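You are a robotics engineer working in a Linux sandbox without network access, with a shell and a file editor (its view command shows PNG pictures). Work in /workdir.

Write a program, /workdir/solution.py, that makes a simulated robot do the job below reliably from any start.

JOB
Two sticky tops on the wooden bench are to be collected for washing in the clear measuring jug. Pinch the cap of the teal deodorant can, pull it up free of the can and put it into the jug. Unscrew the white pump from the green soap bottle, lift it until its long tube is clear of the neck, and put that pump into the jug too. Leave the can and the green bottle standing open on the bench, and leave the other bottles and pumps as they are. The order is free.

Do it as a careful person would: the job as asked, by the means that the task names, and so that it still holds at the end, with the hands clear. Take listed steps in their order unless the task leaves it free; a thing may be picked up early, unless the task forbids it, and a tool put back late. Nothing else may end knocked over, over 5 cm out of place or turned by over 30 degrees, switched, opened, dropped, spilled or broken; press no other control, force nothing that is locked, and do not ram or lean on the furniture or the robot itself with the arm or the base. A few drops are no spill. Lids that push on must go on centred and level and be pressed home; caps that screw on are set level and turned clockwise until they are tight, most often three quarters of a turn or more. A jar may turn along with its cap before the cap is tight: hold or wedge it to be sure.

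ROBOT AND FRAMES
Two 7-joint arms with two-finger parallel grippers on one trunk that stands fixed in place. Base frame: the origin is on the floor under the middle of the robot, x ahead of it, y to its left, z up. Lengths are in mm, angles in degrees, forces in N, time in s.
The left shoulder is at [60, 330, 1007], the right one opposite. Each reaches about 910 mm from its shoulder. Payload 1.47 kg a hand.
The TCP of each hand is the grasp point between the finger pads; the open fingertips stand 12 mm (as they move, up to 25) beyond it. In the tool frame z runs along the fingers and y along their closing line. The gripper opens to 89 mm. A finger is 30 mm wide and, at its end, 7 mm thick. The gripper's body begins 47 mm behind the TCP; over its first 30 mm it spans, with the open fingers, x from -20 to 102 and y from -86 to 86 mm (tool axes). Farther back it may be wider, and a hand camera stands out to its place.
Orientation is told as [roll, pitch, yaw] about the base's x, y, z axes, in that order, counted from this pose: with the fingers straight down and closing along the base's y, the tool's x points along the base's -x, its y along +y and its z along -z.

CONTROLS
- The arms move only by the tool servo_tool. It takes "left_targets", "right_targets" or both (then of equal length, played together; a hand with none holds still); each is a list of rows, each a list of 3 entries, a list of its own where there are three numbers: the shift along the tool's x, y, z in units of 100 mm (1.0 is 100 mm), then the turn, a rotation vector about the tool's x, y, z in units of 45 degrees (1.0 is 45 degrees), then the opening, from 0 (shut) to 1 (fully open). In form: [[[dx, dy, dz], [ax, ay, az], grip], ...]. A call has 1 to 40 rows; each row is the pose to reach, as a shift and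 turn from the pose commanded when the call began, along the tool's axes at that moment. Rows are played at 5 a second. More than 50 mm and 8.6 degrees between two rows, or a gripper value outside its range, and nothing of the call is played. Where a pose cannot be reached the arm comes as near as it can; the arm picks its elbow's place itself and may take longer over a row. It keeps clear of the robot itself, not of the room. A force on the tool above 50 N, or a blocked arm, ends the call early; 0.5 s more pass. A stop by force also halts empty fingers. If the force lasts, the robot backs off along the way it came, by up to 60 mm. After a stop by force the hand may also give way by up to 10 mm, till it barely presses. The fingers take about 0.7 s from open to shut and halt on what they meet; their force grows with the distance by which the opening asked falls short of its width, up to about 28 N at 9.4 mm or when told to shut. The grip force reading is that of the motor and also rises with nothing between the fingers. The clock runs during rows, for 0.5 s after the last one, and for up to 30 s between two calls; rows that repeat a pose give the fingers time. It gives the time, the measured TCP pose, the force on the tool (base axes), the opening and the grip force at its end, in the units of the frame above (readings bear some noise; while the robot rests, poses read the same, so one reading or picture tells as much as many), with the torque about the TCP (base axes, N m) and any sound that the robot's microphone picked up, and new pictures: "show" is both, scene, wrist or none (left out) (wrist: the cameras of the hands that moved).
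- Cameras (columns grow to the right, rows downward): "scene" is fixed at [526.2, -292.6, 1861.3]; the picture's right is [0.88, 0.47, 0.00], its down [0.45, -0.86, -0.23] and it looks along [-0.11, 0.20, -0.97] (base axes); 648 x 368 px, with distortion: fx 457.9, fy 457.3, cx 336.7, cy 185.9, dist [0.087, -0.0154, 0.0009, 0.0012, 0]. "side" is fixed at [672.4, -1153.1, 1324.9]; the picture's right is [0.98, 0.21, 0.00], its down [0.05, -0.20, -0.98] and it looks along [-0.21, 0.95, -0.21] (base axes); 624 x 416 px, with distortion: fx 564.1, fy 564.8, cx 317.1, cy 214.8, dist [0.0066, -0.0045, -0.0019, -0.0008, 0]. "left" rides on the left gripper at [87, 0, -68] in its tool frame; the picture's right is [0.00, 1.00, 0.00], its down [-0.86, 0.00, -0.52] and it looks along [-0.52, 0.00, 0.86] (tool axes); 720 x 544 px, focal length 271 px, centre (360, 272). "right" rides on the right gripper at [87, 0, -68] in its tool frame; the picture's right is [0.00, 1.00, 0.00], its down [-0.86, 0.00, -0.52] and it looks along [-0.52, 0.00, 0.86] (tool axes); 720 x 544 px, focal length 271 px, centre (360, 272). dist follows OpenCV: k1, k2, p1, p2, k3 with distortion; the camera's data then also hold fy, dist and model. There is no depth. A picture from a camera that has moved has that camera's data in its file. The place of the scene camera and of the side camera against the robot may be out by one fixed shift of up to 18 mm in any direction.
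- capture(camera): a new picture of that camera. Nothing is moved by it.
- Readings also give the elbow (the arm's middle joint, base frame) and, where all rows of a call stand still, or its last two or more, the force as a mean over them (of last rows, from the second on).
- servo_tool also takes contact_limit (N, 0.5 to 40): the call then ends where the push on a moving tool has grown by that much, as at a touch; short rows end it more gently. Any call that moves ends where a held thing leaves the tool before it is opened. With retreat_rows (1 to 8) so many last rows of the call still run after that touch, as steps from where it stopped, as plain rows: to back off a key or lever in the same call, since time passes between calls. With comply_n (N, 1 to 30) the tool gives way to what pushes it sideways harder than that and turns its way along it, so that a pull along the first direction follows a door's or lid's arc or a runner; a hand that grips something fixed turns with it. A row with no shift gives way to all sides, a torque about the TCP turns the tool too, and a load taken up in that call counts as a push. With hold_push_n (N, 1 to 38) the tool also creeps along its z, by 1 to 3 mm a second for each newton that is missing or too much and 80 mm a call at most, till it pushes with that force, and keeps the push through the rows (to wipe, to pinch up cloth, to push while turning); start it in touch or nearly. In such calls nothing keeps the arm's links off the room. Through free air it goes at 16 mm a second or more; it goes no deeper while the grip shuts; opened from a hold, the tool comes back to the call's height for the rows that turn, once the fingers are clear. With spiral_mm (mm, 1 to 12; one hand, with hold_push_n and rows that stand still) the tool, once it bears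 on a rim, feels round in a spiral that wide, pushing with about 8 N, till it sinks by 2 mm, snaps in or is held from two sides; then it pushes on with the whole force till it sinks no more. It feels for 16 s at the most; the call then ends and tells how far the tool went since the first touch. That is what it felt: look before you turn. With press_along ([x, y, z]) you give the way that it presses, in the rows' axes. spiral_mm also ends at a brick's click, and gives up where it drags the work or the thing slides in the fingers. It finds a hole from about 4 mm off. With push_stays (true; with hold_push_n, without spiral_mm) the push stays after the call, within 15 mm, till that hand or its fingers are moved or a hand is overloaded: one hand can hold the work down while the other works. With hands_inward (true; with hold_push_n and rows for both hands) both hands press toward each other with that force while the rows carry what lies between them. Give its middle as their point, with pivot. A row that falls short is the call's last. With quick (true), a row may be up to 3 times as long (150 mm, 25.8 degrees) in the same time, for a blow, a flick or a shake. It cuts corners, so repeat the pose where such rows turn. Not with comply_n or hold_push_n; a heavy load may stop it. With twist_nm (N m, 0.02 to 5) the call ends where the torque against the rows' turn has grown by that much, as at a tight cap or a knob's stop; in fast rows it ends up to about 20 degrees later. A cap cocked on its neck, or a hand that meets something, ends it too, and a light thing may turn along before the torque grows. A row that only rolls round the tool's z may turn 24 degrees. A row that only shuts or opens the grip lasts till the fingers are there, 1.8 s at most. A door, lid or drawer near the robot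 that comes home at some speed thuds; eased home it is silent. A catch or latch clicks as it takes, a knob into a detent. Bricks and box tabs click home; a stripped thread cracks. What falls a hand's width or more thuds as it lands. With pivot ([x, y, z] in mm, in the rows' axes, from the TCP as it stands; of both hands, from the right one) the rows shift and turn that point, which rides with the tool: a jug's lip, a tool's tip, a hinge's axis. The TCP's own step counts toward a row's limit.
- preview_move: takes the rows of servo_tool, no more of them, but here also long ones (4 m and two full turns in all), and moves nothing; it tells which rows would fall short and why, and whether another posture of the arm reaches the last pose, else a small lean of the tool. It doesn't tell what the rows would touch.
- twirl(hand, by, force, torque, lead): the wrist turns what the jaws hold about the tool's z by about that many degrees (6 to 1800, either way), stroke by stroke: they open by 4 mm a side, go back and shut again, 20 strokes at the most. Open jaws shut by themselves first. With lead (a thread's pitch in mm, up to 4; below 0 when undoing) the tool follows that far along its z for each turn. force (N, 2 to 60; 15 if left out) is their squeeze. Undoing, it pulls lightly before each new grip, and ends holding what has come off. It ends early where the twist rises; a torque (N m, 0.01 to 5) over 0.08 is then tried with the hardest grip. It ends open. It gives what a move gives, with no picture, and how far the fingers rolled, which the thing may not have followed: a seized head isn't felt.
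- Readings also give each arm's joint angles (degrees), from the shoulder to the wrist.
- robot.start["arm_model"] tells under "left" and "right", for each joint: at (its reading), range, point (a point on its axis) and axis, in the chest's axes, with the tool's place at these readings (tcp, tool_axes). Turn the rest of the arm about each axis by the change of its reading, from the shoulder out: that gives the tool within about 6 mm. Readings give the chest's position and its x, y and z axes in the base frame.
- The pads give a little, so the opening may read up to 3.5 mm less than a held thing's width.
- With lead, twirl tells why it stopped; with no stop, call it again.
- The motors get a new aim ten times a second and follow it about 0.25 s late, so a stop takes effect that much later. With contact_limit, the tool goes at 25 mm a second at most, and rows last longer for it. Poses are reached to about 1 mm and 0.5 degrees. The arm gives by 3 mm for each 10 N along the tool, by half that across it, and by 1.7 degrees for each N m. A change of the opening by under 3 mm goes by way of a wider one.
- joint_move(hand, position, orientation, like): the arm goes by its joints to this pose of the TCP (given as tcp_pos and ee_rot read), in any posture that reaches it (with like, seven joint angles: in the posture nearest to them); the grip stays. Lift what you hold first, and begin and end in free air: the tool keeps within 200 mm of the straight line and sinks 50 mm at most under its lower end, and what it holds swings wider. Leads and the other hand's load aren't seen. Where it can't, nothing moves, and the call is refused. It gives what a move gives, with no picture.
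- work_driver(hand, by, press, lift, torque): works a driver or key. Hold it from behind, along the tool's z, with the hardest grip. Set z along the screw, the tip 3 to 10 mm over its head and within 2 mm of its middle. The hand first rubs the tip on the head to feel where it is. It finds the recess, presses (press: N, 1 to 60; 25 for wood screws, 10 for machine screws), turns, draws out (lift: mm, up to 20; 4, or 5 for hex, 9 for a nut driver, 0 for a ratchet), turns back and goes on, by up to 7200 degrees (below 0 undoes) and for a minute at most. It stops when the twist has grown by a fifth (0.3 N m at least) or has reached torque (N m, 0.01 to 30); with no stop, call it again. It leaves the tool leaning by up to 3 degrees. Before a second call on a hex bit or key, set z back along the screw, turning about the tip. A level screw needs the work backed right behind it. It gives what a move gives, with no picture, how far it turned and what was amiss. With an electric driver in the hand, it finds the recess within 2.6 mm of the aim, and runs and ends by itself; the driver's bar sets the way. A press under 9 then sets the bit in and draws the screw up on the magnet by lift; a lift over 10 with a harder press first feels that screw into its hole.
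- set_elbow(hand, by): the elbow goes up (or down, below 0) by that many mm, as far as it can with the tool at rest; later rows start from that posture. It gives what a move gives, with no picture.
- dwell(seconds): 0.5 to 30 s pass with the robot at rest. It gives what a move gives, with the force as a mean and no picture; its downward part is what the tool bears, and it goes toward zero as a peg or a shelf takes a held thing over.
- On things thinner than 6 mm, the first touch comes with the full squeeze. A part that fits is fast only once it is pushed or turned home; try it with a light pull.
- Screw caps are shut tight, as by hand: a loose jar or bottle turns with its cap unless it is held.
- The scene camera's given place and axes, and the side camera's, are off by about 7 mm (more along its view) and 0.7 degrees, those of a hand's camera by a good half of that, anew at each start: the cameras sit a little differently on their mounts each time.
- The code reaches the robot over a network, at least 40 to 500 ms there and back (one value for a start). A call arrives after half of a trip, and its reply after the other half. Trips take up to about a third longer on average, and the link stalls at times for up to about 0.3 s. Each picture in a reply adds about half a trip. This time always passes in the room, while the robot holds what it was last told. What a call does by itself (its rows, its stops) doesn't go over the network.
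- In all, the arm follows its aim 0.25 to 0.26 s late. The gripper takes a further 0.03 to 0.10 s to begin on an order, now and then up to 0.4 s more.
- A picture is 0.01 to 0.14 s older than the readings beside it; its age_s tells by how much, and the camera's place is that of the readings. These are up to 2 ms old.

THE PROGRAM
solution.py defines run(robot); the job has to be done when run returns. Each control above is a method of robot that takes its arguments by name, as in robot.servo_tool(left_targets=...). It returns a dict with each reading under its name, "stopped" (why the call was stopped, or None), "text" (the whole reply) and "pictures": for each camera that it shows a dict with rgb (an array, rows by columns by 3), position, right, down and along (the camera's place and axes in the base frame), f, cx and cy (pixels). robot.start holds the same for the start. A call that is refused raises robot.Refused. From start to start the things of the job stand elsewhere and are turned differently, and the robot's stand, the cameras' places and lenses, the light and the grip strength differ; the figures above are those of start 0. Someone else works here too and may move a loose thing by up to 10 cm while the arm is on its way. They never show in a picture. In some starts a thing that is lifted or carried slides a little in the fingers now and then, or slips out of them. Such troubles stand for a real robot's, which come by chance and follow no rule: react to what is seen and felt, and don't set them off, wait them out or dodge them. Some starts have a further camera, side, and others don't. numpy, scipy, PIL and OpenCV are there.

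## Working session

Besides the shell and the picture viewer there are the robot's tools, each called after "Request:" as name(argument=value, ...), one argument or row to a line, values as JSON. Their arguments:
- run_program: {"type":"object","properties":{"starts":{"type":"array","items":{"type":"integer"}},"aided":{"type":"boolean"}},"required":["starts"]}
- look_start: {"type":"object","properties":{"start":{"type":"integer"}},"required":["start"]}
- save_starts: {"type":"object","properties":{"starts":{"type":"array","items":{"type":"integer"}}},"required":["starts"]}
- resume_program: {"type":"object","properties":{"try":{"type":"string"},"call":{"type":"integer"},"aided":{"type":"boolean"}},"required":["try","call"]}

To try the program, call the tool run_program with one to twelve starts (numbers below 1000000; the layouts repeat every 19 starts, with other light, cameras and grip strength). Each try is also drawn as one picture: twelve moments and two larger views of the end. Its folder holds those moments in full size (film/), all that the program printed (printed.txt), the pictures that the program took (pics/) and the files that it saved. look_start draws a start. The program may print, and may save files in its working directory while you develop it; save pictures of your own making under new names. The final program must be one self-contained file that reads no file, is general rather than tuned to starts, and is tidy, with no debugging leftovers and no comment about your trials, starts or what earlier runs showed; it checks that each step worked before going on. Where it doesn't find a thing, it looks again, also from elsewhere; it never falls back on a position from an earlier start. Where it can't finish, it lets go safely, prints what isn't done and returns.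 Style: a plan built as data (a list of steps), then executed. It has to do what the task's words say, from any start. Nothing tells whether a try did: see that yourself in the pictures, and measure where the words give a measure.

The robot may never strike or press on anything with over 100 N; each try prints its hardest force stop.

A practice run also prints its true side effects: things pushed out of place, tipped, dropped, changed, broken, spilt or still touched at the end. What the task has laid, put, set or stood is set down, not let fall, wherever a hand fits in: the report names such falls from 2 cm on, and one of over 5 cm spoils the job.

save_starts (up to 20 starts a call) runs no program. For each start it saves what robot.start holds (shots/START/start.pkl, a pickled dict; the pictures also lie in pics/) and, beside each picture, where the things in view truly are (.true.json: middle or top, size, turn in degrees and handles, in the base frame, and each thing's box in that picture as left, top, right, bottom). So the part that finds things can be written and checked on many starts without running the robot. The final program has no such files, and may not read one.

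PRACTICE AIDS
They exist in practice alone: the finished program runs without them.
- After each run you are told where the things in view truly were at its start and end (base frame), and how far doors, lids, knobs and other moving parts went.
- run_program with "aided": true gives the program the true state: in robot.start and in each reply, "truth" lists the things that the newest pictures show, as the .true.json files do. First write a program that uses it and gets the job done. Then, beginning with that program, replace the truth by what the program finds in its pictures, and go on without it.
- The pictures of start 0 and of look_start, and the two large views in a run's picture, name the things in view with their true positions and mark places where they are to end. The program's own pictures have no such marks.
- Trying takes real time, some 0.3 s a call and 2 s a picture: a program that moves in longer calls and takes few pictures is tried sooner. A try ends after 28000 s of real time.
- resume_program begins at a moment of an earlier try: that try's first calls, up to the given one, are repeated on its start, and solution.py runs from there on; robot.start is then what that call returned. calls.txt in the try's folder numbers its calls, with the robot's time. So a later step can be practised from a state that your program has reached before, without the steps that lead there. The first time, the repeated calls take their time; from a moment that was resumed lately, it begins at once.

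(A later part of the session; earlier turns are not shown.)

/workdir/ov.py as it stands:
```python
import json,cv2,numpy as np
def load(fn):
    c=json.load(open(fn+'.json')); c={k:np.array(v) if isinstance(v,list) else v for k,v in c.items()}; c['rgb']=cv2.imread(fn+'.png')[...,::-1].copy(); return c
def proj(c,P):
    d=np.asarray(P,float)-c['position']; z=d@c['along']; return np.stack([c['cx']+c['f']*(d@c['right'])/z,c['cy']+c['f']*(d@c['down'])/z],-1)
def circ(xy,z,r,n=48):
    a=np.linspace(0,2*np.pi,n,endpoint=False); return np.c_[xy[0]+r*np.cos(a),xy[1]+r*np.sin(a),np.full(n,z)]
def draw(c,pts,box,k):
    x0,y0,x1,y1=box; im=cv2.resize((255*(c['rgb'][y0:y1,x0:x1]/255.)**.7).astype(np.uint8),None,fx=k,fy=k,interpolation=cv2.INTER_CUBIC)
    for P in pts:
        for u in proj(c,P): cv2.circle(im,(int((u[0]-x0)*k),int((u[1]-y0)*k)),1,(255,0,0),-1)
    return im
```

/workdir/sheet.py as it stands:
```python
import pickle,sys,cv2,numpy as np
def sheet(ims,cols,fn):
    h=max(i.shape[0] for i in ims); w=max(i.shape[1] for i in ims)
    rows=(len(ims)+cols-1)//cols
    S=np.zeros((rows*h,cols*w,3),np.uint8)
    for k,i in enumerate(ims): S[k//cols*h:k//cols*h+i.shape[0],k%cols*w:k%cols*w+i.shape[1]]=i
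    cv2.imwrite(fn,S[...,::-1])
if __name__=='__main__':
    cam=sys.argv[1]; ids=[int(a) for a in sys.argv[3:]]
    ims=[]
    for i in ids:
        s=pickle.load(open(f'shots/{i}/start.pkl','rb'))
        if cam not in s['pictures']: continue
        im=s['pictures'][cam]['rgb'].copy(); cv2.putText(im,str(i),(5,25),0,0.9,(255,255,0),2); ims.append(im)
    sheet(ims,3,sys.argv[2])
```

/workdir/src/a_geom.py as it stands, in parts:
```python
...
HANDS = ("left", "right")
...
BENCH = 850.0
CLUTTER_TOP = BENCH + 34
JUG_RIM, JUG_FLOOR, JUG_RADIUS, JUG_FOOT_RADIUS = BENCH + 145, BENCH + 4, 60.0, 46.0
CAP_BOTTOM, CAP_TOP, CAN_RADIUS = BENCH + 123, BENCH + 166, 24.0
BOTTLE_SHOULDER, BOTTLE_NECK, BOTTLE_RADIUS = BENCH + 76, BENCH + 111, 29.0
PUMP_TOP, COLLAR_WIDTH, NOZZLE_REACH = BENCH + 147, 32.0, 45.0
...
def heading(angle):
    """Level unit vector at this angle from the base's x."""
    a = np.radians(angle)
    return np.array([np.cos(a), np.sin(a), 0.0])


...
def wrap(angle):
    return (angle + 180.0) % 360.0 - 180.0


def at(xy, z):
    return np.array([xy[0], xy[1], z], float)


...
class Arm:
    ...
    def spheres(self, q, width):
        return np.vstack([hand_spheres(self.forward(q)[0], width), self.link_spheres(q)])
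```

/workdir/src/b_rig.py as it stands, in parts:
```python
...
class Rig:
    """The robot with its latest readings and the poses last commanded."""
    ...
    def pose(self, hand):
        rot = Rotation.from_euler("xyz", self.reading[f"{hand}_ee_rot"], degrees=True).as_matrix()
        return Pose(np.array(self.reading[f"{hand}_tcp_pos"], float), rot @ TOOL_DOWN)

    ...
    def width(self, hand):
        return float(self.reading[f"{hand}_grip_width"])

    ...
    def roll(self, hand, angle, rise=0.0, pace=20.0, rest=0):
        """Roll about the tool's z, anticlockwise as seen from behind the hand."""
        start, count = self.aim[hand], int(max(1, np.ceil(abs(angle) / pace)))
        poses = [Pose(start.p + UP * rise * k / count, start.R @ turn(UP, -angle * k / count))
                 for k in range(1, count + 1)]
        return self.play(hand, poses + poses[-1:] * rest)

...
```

View /workdir/v/a.png

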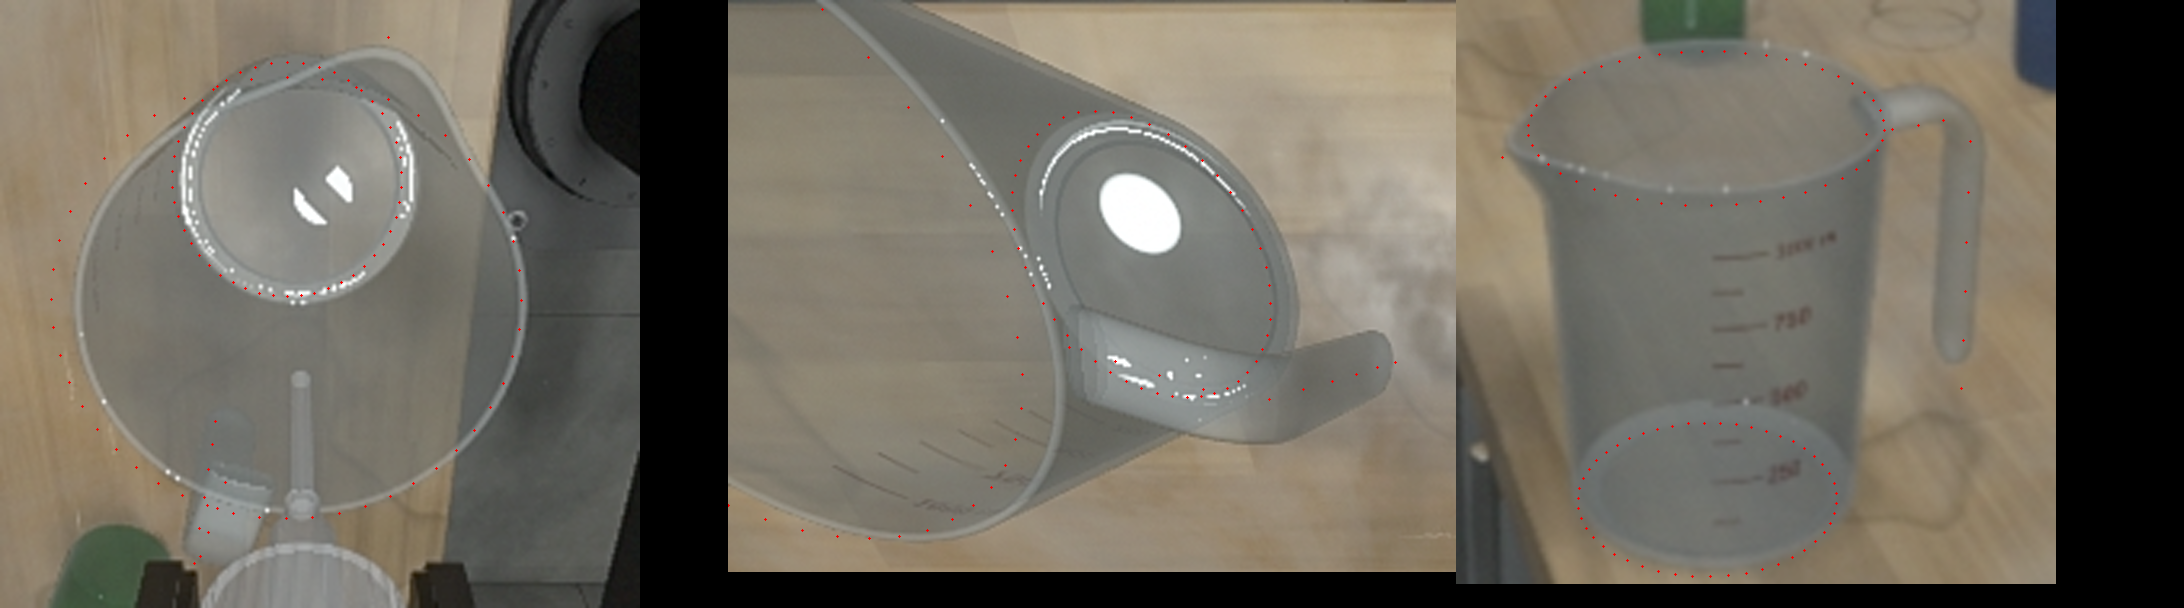

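```bash
cd /workdir; sed -i 's/BENCH + 4, 60.0, 46.0/BENCH + 4, 58.0, 49.0/' src/a_geom.py; cat > src/c_sight.py <<'E'

# ---------------------------------------------------------------- finding things in pictures

Spot = namedtuple("Spot", "xy angle")
Shape = namedtuple("Shape", "colour foot top foot_radius top_radius has_foot least_score")
SHAPES = {
    "can": Shape("teal", CAP_BOTTOM + 3, CAP_TOP - 2, CAN_RADIUS, CAN_RADIUS - 0.5, False, 0.45),
    "bottle": Shape("green", BENCH + 2, BOTTLE_SHOULDER + 5, BOTTLE_RADIUS, BOTTLE_RADIUS, True, 0.4),
    "jug": Shape("grey", BENCH, JUG_RIM, JUG_FOOT_RADIUS, JUG_RADIUS, True, 0.3),
}
WORK_AREA = ((300.0, 840.0), (-540.0, 400.0))


def ramp(values, low, high):
    return np.clip((values - low) / (high - low), 0, 1).astype(np.float32)


def grid(x_range, y_range, pitch):
    x, y = np.meshgrid(np.arange(x_range[0], x_range[1] + 0.1, pitch), np.arange(y_range[0], y_range[1] + 0.1, pitch))
    return np.column_stack([x.ravel(), y.ravel()])


def grid_around(xy, reach, pitch):
    return grid((xy[0] - reach, xy[0] + reach), (xy[1] - reach, xy[1] + reach), pitch)


class View:
    """A hand camera's picture as maps of colour from 0 to 1, and of where the robot isn't in the way."""

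    def __init__(self, picture, robot_spheres):
        self.position = np.array(picture["position"], float)
        self.axes = np.array([picture["right"], picture["down"], picture["along"]], float)
        self.focal, self.centre = float(picture["f"]), np.array([picture["cx"], picture["cy"]], float) - 0.5
        self.rgb = cv2.GaussianBlur(np.asarray(picture["rgb"], np.float32), (0, 0), 0.8)
        self.maps = {"open": self.unhidden(robot_spheres)}
        self.maps.update(self.colours())

    def rays(self, pixels):
        flat = (np.asarray(pixels, float) - self.centre) / self.focal
        rays = np.concatenate([flat, np.ones_like(flat[..., :1])], axis=-1) @ self.axes
        return rays / np.linalg.norm(rays, axis=-1, keepdims=True)

    def on_level(self, pixels, height):
        rays = self.rays(pixels)
        return self.position + rays * ((height - self.position[2]) / np.minimum(rays[..., 2:], -1e-3))

    def project(self, points):
        local = (points - self.position) @ self.axes.T
        return self.centre + self.focal * local[..., :2] / np.maximum(local[..., 2:], 1e-3)

    def coarse_pixels(self):
        rows, columns = self.rgb.shape[:2]
        return np.stack(np.meshgrid(np.arange(0, columns, 4), np.arange(0, rows, 4)), axis=-1) + 1.5

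    def unhidden(self, spheres):
        toward = spheres[:, :3] - self.position
        distance = np.linalg.norm(toward, axis=1)
        outside = distance > spheres[:, 3] + 12
        edge = np.sqrt(distance[outside] ** 2 - spheres[outside, 3] ** 2)
        hidden = (self.rays(self.coarse_pixels()) @ toward[outside].T > edge).any(axis=-1)
        return cv2.resize((~hidden).astype(np.float32), self.rgb.shape[1::-1])

    def colours(self):
        total = self.rgb.sum(axis=2) + 12
        red, green, blue = np.moveaxis(self.rgb, 2, 0) / total
        warmth = red - blue
        (x_low, x_high), (y_low, y_high) = WORK_AREA
        spots = self.on_level(self.coarse_pixels(), BENCH)
        bench = ((spots[..., 0] > x_low + 60) & (spots[..., 0] < x_high) & (spots[..., 1] > y_low)
                 & (spots[..., 1] < y_high) & (self.maps["open"][::4, ::4] > 0.5))
        bench = bench if bench.any() else np.ones_like(bench)
        wood = max(float(np.percentile(warmth[::4, ::4][bench], 70)), 0.08)
        light = float(np.median(total[::4, ::4][bench]))
        plain = 1 - ramp(np.maximum(green - (red + blue) / 2, blue - red - 0.04), 0.04, 0.09)
        pale = ramp(warmth / wood, 0.85, 0.3) * plain
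        return {
            "teal": ramp(np.minimum(green, blue) - red, 0.03, 0.15) * ramp(green - blue, -0.12, -0.06),
            "green": ramp(green - np.maximum(red, blue), -0.01, 0.07) * ramp(blue - red, 0.2, 0.12),
            "grey": pale * ramp(total / light, 0.3, 0.55),
            "white": ramp(warmth / wood, 0.55, 0.25) * plain * ramp(total / light, 0.7, 1.1),
            "wood": ramp(warmth / wood, 0.3, 0.6) * plain,
        }

    def sample(self, name, points):
        """Values of a map where the points appear; 0 outside the picture."""
        pixels = np.clip(self.project(points), -5, 5000).astype(np.float32)
        flat = pixels.reshape(-1, pixels.shape[-2], 2)
        return cv2.remap(self.maps[name], flat[..., 0], flat[..., 1], cv2.INTER_LINEAR).reshape(pixels.shape[:-1])

    def share(self, name, points):
        """Mean of a map over those of the points that are in sight, or None if few are."""
        seen = self.sample("open", points)
        return float((self.sample(name, points) * seen).sum() / seen.sum()) if seen.mean() > 0.3 else None


def outline(view, shape, centres, grow):
    """Points on the outline of the shape, grown by so many mm, at each of the centres."""
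    toward = view.position[:2] - centres
    flare = (shape.top_radius - shape.foot_radius) / (shape.top - shape.foot)
    level_radius = shape.foot_radius + flare * (view.position[2] - shape.foot)
    graze = np.arccos(np.clip(level_radius / (np.linalg.norm(toward, axis=1) + 1e-6), -1, 1))[:, None]
    side = np.linspace(0.05, 0.95, 8)
    top_arc = graze + np.linspace(0.03, 0.97, 18) * (2 * np.pi - 2 * graze)
    foot_arc = graze * np.linspace(-0.9, 0.9, 10 if shape.has_foot else 0)
    angles = np.hstack([graze + 0 * side, 0 * side - graze, top_arc, foot_arc])
    angles += np.arctan2(toward[:, 1], toward[:, 0])[:, None]
    rise = np.r_[side, side, np.ones(top_arc.shape[1]), np.zeros(foot_arc.shape[1])]
    radius = shape.foot_radius + rise * (shape.top_radius - shape.foot_radius) + grow
    height = shape.foot + rise * (shape.top - shape.foot) + 0.7 * grow * (1.0 * (rise == 1) - (rise == 0))
    return np.stack([centres[:, :1] + radius * np.cos(angles), centres[:, 1:] + radius * np.sin(angles),
                     np.broadcast_to(height, angles.shape)], axis=-1)


def outline_fit(view, shape, centres, band):
    """How sharply the colour ends at the outline, summed over its visible share, and that share."""
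    inner, outer = outline(view, shape, centres, -band), outline(view, shape, centres, band)
    seen = view.sample("open", inner) * view.sample("open", outer)
    step = view.sample(shape.colour, inner) - view.sample(shape.colour, outer)
    return (step * seen).mean(axis=1), seen.mean(axis=1)


def joint_fit(views, shape, centres, band):
    fits = [outline_fit(view, shape, centres, band) for view in views]
    return sum(fit for fit, _ in fits) / (sum(seen for _, seen in fits) + 0.2)


def pointing(views, colour, xy, marks, hidden=None):
    """The direction in which marks (reach, height) round an axis best show the colour."""
    angles = np.arange(-180.0, 180.0, 3.0)
    points = np.array([[at(xy, z) + reach * heading(a) for reach, z in marks] for a in angles])
    score = np.zeros(len(angles))
    for view in views:
        seen = view.sample("open", points) * (1 if hidden is None else ~hidden(view, points))
        score += ((view.sample(colour, points) - 0.45) * seen).mean(axis=1)
    score = sum(np.roll(score, k) for k in (-1, 0, 1))
    return float(angles[np.argmax(score)])


def handle_direction(views, xy):
    def before_the_jug(view, points):
        hull = cv2.convexHull(view.project(outline(view, SHAPES["jug"], xy[None], 2.0)[0]).astype(np.float32))
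        inside = [cv2.pointPolygonTest(hull, (float(u), float(v)), False) > 0
                  for u, v in view.project(points).reshape(-1, 2)]
        return np.reshape(inside, points.shape[:-1])

    marks = ([(reach, JUG_RIM - 13) for reach in (68, 76, 84, 92)] + [(96, JUG_RIM - d) for d in range(25, 115, 14)]
             + [(-63, JUG_RIM - 1), (-66, JUG_RIM - 1)])
    return pointing(views, "grey", xy, marks, before_the_jug)


def nozzle_direction(views, xy):
    return pointing(views, "white", xy, [(reach, PUMP_TOP - 2) for reach in range(18, 42, 4)])


def locate(name, views, near=None):
    """Where the thing stands, searched within 15 cm of near or all over the bench; None if not seen."""
    shape = SHAPES[name]
    centres = grid(*WORK_AREA, 7.0) if near is None else grid_around(near, 150.0, 5.0)
    score = joint_fit(views, shape, centres, 7.0)
    if score.max() < shape.least_score:
        return None
    rough = centres[np.argmax(score)]

    def clearness(view):
        fit, seen = outline_fit(view, shape, grid_around(rough, 9.0, 3.0), 5.0)
        return max(fit.max(), 0) * seen.mean() / np.linalg.norm(at(rough, shape.top) - view.position)

    best = max(views, key=clearness)
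    band = max(1.5, 1.3 * np.linalg.norm(at(rough, shape.top) - best.position) / best.focal)
    centres = grid_around(rough, 14.0, 0.7)
    xy = centres[np.argmax(sum(outline_fit(best, shape, centres, k * band)[0] for k in (1, 2.5)))]
    if name == "can":
        return Spot(xy, 0.0)
    return Spot(xy, handle_direction(views, xy) if name == "jug" else nozzle_direction([best], xy))

E
cat > tsight.py <<'E'
import pickle,json,time,sys
exec(open('src/a_geom.py').read()+open('src/b_rig.py').read()+open('src/c_sight.py').read())
from sheet import sheet
np.set_printoptions(precision=1,suppress=True,linewidth=200)
def truth(i):
    T={}
    for c in('scene','left','right'):
        for o in json.load(open(f'shots/{i}/pics/000_{c}.true.json'))['things']: T.setdefault(o['name'],o)
    J=T['measuring jug']
    return dict(can=Spot(np.array(T['deodorant can']['centre'][:2]),0),bottle=Spot(np.array(T['soap bottle']['centre'][:2]),90),jug=Spot(np.array(J['centre'][:2])-14.6*heading(J['yaw'])[:2],J['yaw']))
class Rb: pass
def views(i):
    r=Rb(); r.start=pickle.load(open(f'shots/{i}/start.pkl','rb')); rig=Rig(r)
    S=np.vstack([rig.spheres(h) for h in HANDS])
    return [View(r.start['pictures'][h],S) for h in HANDS]
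def maps(v):
    m=v.maps; a=(np.dstack([m['grey'],m['green'],m['teal']])*255*(0.35+.65*m['open'][...,None])).astype(np.uint8); a[...,:]=np.maximum(a,(40*(1-m['open'][...,None])).astype(np.uint8))
    return a
if __name__=='__main__':
  for i in [int(a) for a in sys.argv[1:]] or range(19):
    t=time.time(); V=views(i); T=truth(i); out=[]
    for n in SHAPES:
        s=locate(n,V); C=grid(*WORK_AREA,7.); sc=joint_fit(V,SHAPES[n],C,7.); far=np.linalg.norm(C-T[n].xy,axis=1)>50
        out.append(f"{n} {'None' if s is None else str(s.xy-T[n].xy)+' %d'%wrap(s.angle-T[n].angle)} sc {sc[~far].max():.2f}/{sc[far].max():.2f}")
    print(i,' | '.join(out),f'{time.time()-t:.1f}s')
E
python3 tsight.py; python3 - <<'E'
from tsight import *
V=[views(i)[k] for i,k in((1,0),(5,1),(17,0))]
sheet([v.rgb.astype(np.uint8) for v in V]+[maps(v) for v in V],3,'v/a.png')
E
```

```text
0 can [-9.2  1.1] 0 sc 0.64/0.13 | bottle [0.2 4.1] 90 sc 0.68/0.34 | jug [-3.2  7.5] -3 sc 0.60/0.45 2.9s
1 can [-1.6  2.4] 0 sc 0.82/0.19 | bottle [2.  4.1] 3 sc 0.70/0.27 | jug [-2.3  1.3] -2 sc 0.68/0.38 2.6s
2 can [ 3.1 -1. ] 0 sc 0.90/0.15 | bottle [3.  4.2] 99 sc 0.72/0.38 | jug [ 4.1 -1.7] -1 sc 0.69/0.27 2.4s
3 can [14.9 -4.5] 0 sc 0.91/0.17 | bottle [9.3 4.5] 93 sc 0.71/0.35 | jug [3.9 3.9] -1 sc 0.69/0.38 2.6s
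4 can [-0.6  9.9] 0 sc 0.77/0.18 | bottle [3.  5.9] 111 sc 0.64/0.31 | jug [ 7.8 -0.2] 1 sc 0.64/0.29 2.5s
5 can [-3.3  4.6] 0 sc 0.76/0.17 | bottle [3.7 7. ] 123 sc 0.76/0.37 | jug [-0.7  1.9] -1 sc 0.71/0.35 2.5s
6 can [ 5.6 -2.6] 0 sc 0.88/0.09 | bottle [11.8  4.5] 90 sc 0.53/0.41 | jug [ 9.5 -5.2] -3 sc 0.60/0.34 2.8s
7 can [ 2.4 -0.8] 0 sc 0.84/0.13 | bottle [5.8 3.4] 90 sc 0.69/0.35 | jug [ 3.3 -0. ] 2 sc 0.63/0.37 2.6s
8 can [-10.1   3.9] 0 sc 0.83/0.34 | bottle [-8.2  3.1] 132 sc 0.59/0.38 | jug [-8.1  2.6] -3 sc 0.65/0.34 2.5s
9 can [2.  1.4] 0 sc 0.85/0.13 | bottle [1.6 1. ] 135 sc 0.70/0.38 | jug [ 2.5 -0.2] 3 sc 0.62/0.31 2.5s
10 can [-3.4  3.3] 0 sc 0.89/0.13 | bottle [0.9 2.4] 144 sc 0.69/0.39 | jug [-2.3  1.4] -4 sc 0.72/0.35 2.4s
11 can [-1.9 -0.5] 0 sc 0.90/0.10 | bottle [3.7 2.1] 96 sc 0.73/0.30 | jug [-1.5  1.4] 2 sc 0.66/0.23 2.6s
12 can [0.9 6.7] 0 sc 0.80/0.15 | bottle [8.6 3.5] 102 sc 0.69/0.41 | jug [3.1 1.2] 3 sc 0.66/0.25 2.8s
13 can [-5.2  8.1] 0 sc 0.87/0.22 | bottle [7.2 4.5] -6 sc 0.45/0.29 | jug [-5.6 -6.6] 5 sc 0.56/0.25 2.7s
14 can [ 2.9 -4. ] 0 sc 0.62/0.12 | bottle [4.4 3.1] 132 sc 0.69/0.25 | jug [-1.8 -1.5] -4 sc 0.52/0.35 3.0s
15 can [4.8 3.8] 0 sc 0.81/0.26 | bottle [-0.5  3.8] 0 sc 0.72/0.33 | jug [-6.7  3. ] -6 sc 0.55/0.30 2.8s
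16 can [-6.8 -0.7] 0 sc 0.89/0.15 | bottle [ 0.2 -2.8] 96 sc 0.67/0.38 | jug [-7.2 -1.6] 1 sc 0.63/0.30 3.0s
17 can [2.3 5.5] 0 sc 0.84/0.29 | bottle [ 3.4 -0.8] 90 sc 0.72/0.36 | jug [-0.   1.6] 3 sc 0.70/0.38 2.6s
18 can [-0.  -1.2] 0 sc 0.91/0.20 | bottle [ 3.7 -0.8] -3 sc 0.69/0.36 | jug [-2.3  1.2] 3 sc 0.72/0.33 2.8s
```

View /workdir/v/a.png

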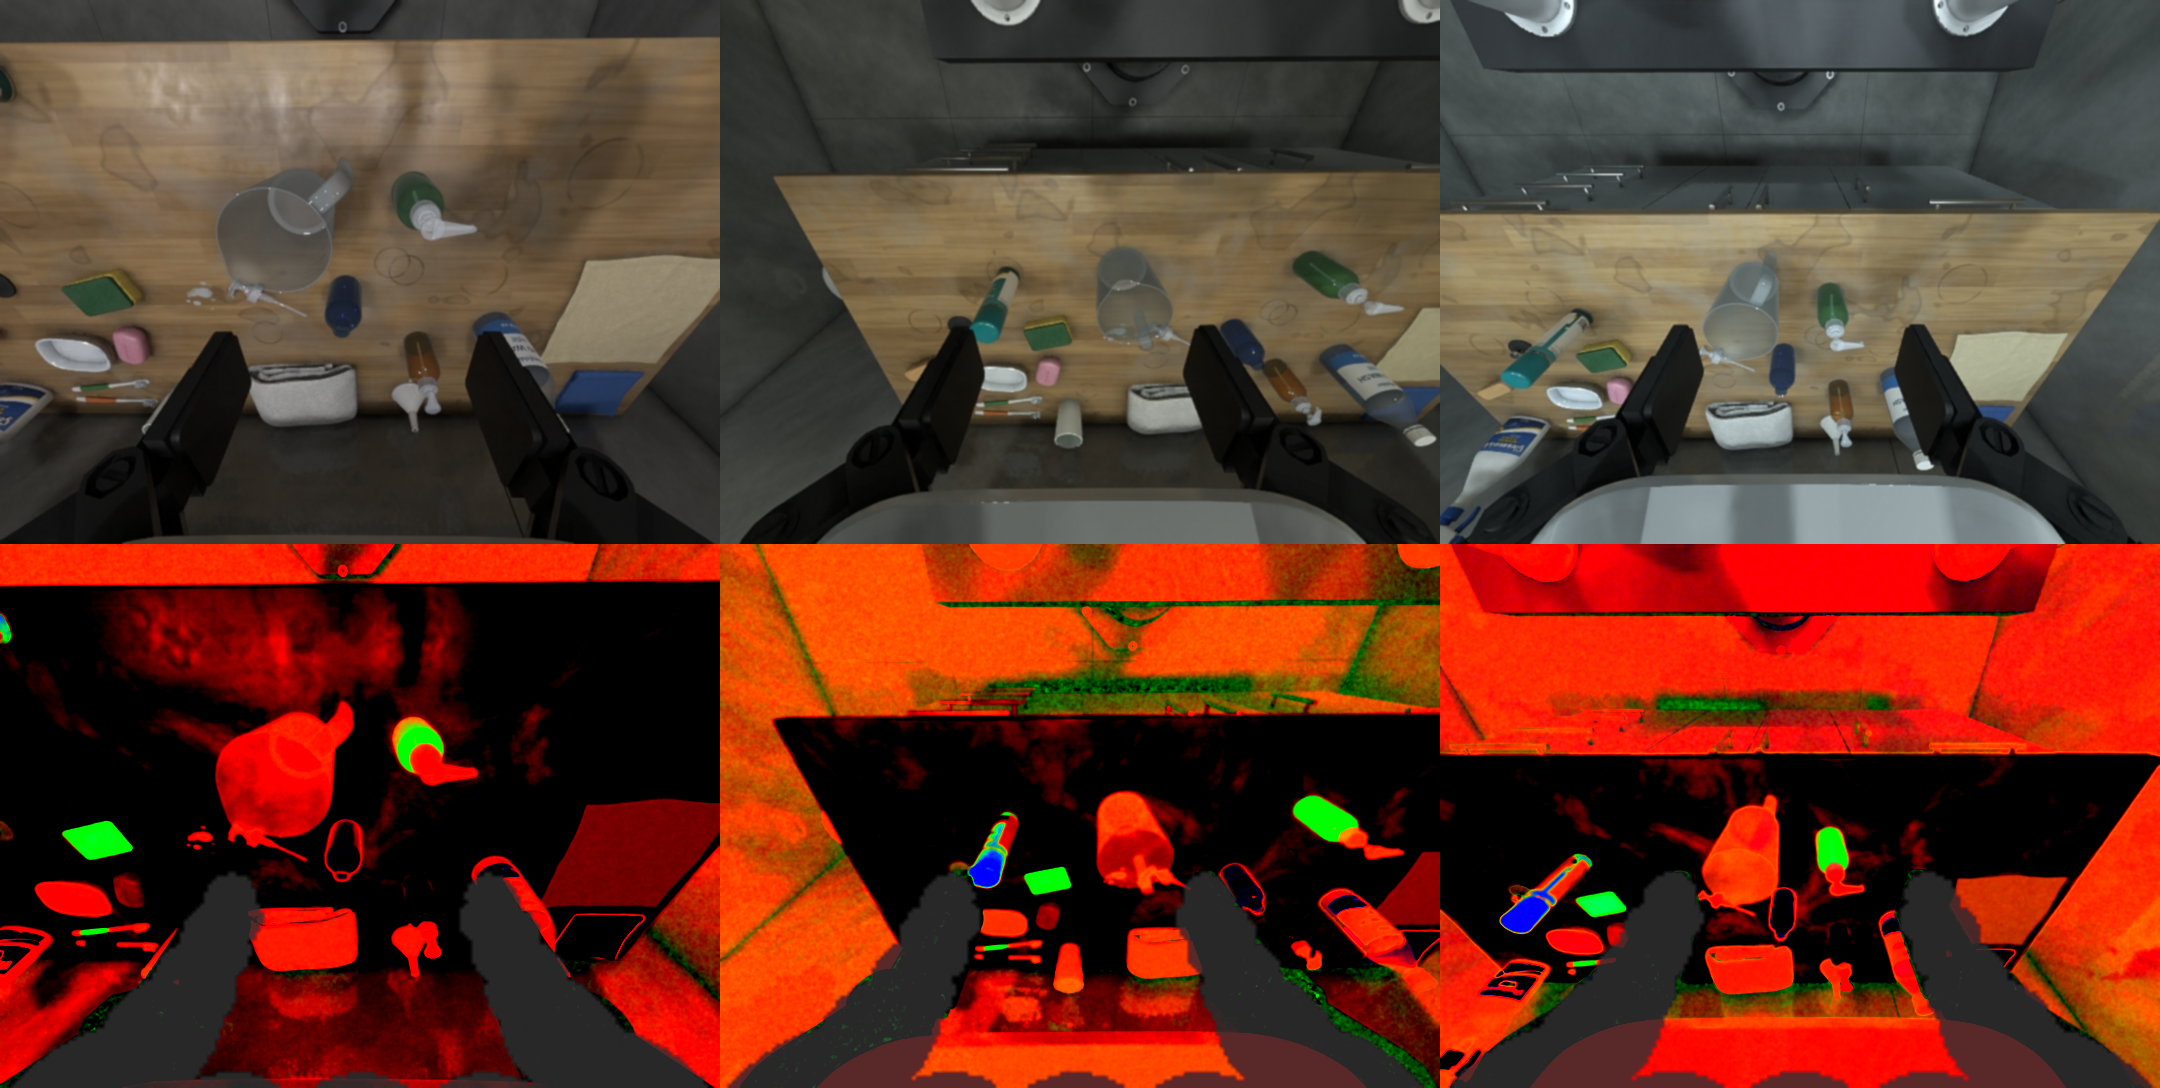

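```bash
cd /workdir; python3 - <<'E'
from tsight import *
from ov import draw
ims=[]
for i,h in((0,'left'),(1,'left'),(4,'right')):
    r=Rb(); r.start=pickle.load(open(f'shots/{i}/start.pkl','rb')); rig=Rig(r); P=rig.pose(h); w=rig.width(h)
    pts=[]
    for s in(-1,1):
        pts+= [(x,s*w/2,12) for x in np.linspace(-15,15,7)]+[(-15,s*w/2,z) for z in np.linspace(-25,12,8)]+[(15,s*w/2,z) for z in np.linspace(-25,12,8)]+[(15,s*(w/2+7),z) for z in np.linspace(-25,12,8)]
    c=r.start['pictures'][h]; print((c['position']-P.p)@P.R)
    c=dict(c); c['rgb']=(255*(c['rgb']/255.)**.7).astype(np.uint8)
    ims.append(draw(c,[np.array(pts)@P.R.T+P.p],(160,305,560,480),3.2))
sheet(ims,1,'v/a.png')
E
```

```text
[ 87.1   0.1 -67.9]
[ 86.9  -0.1 -68. ]
[ 86.   -0.7 -68.2]
```

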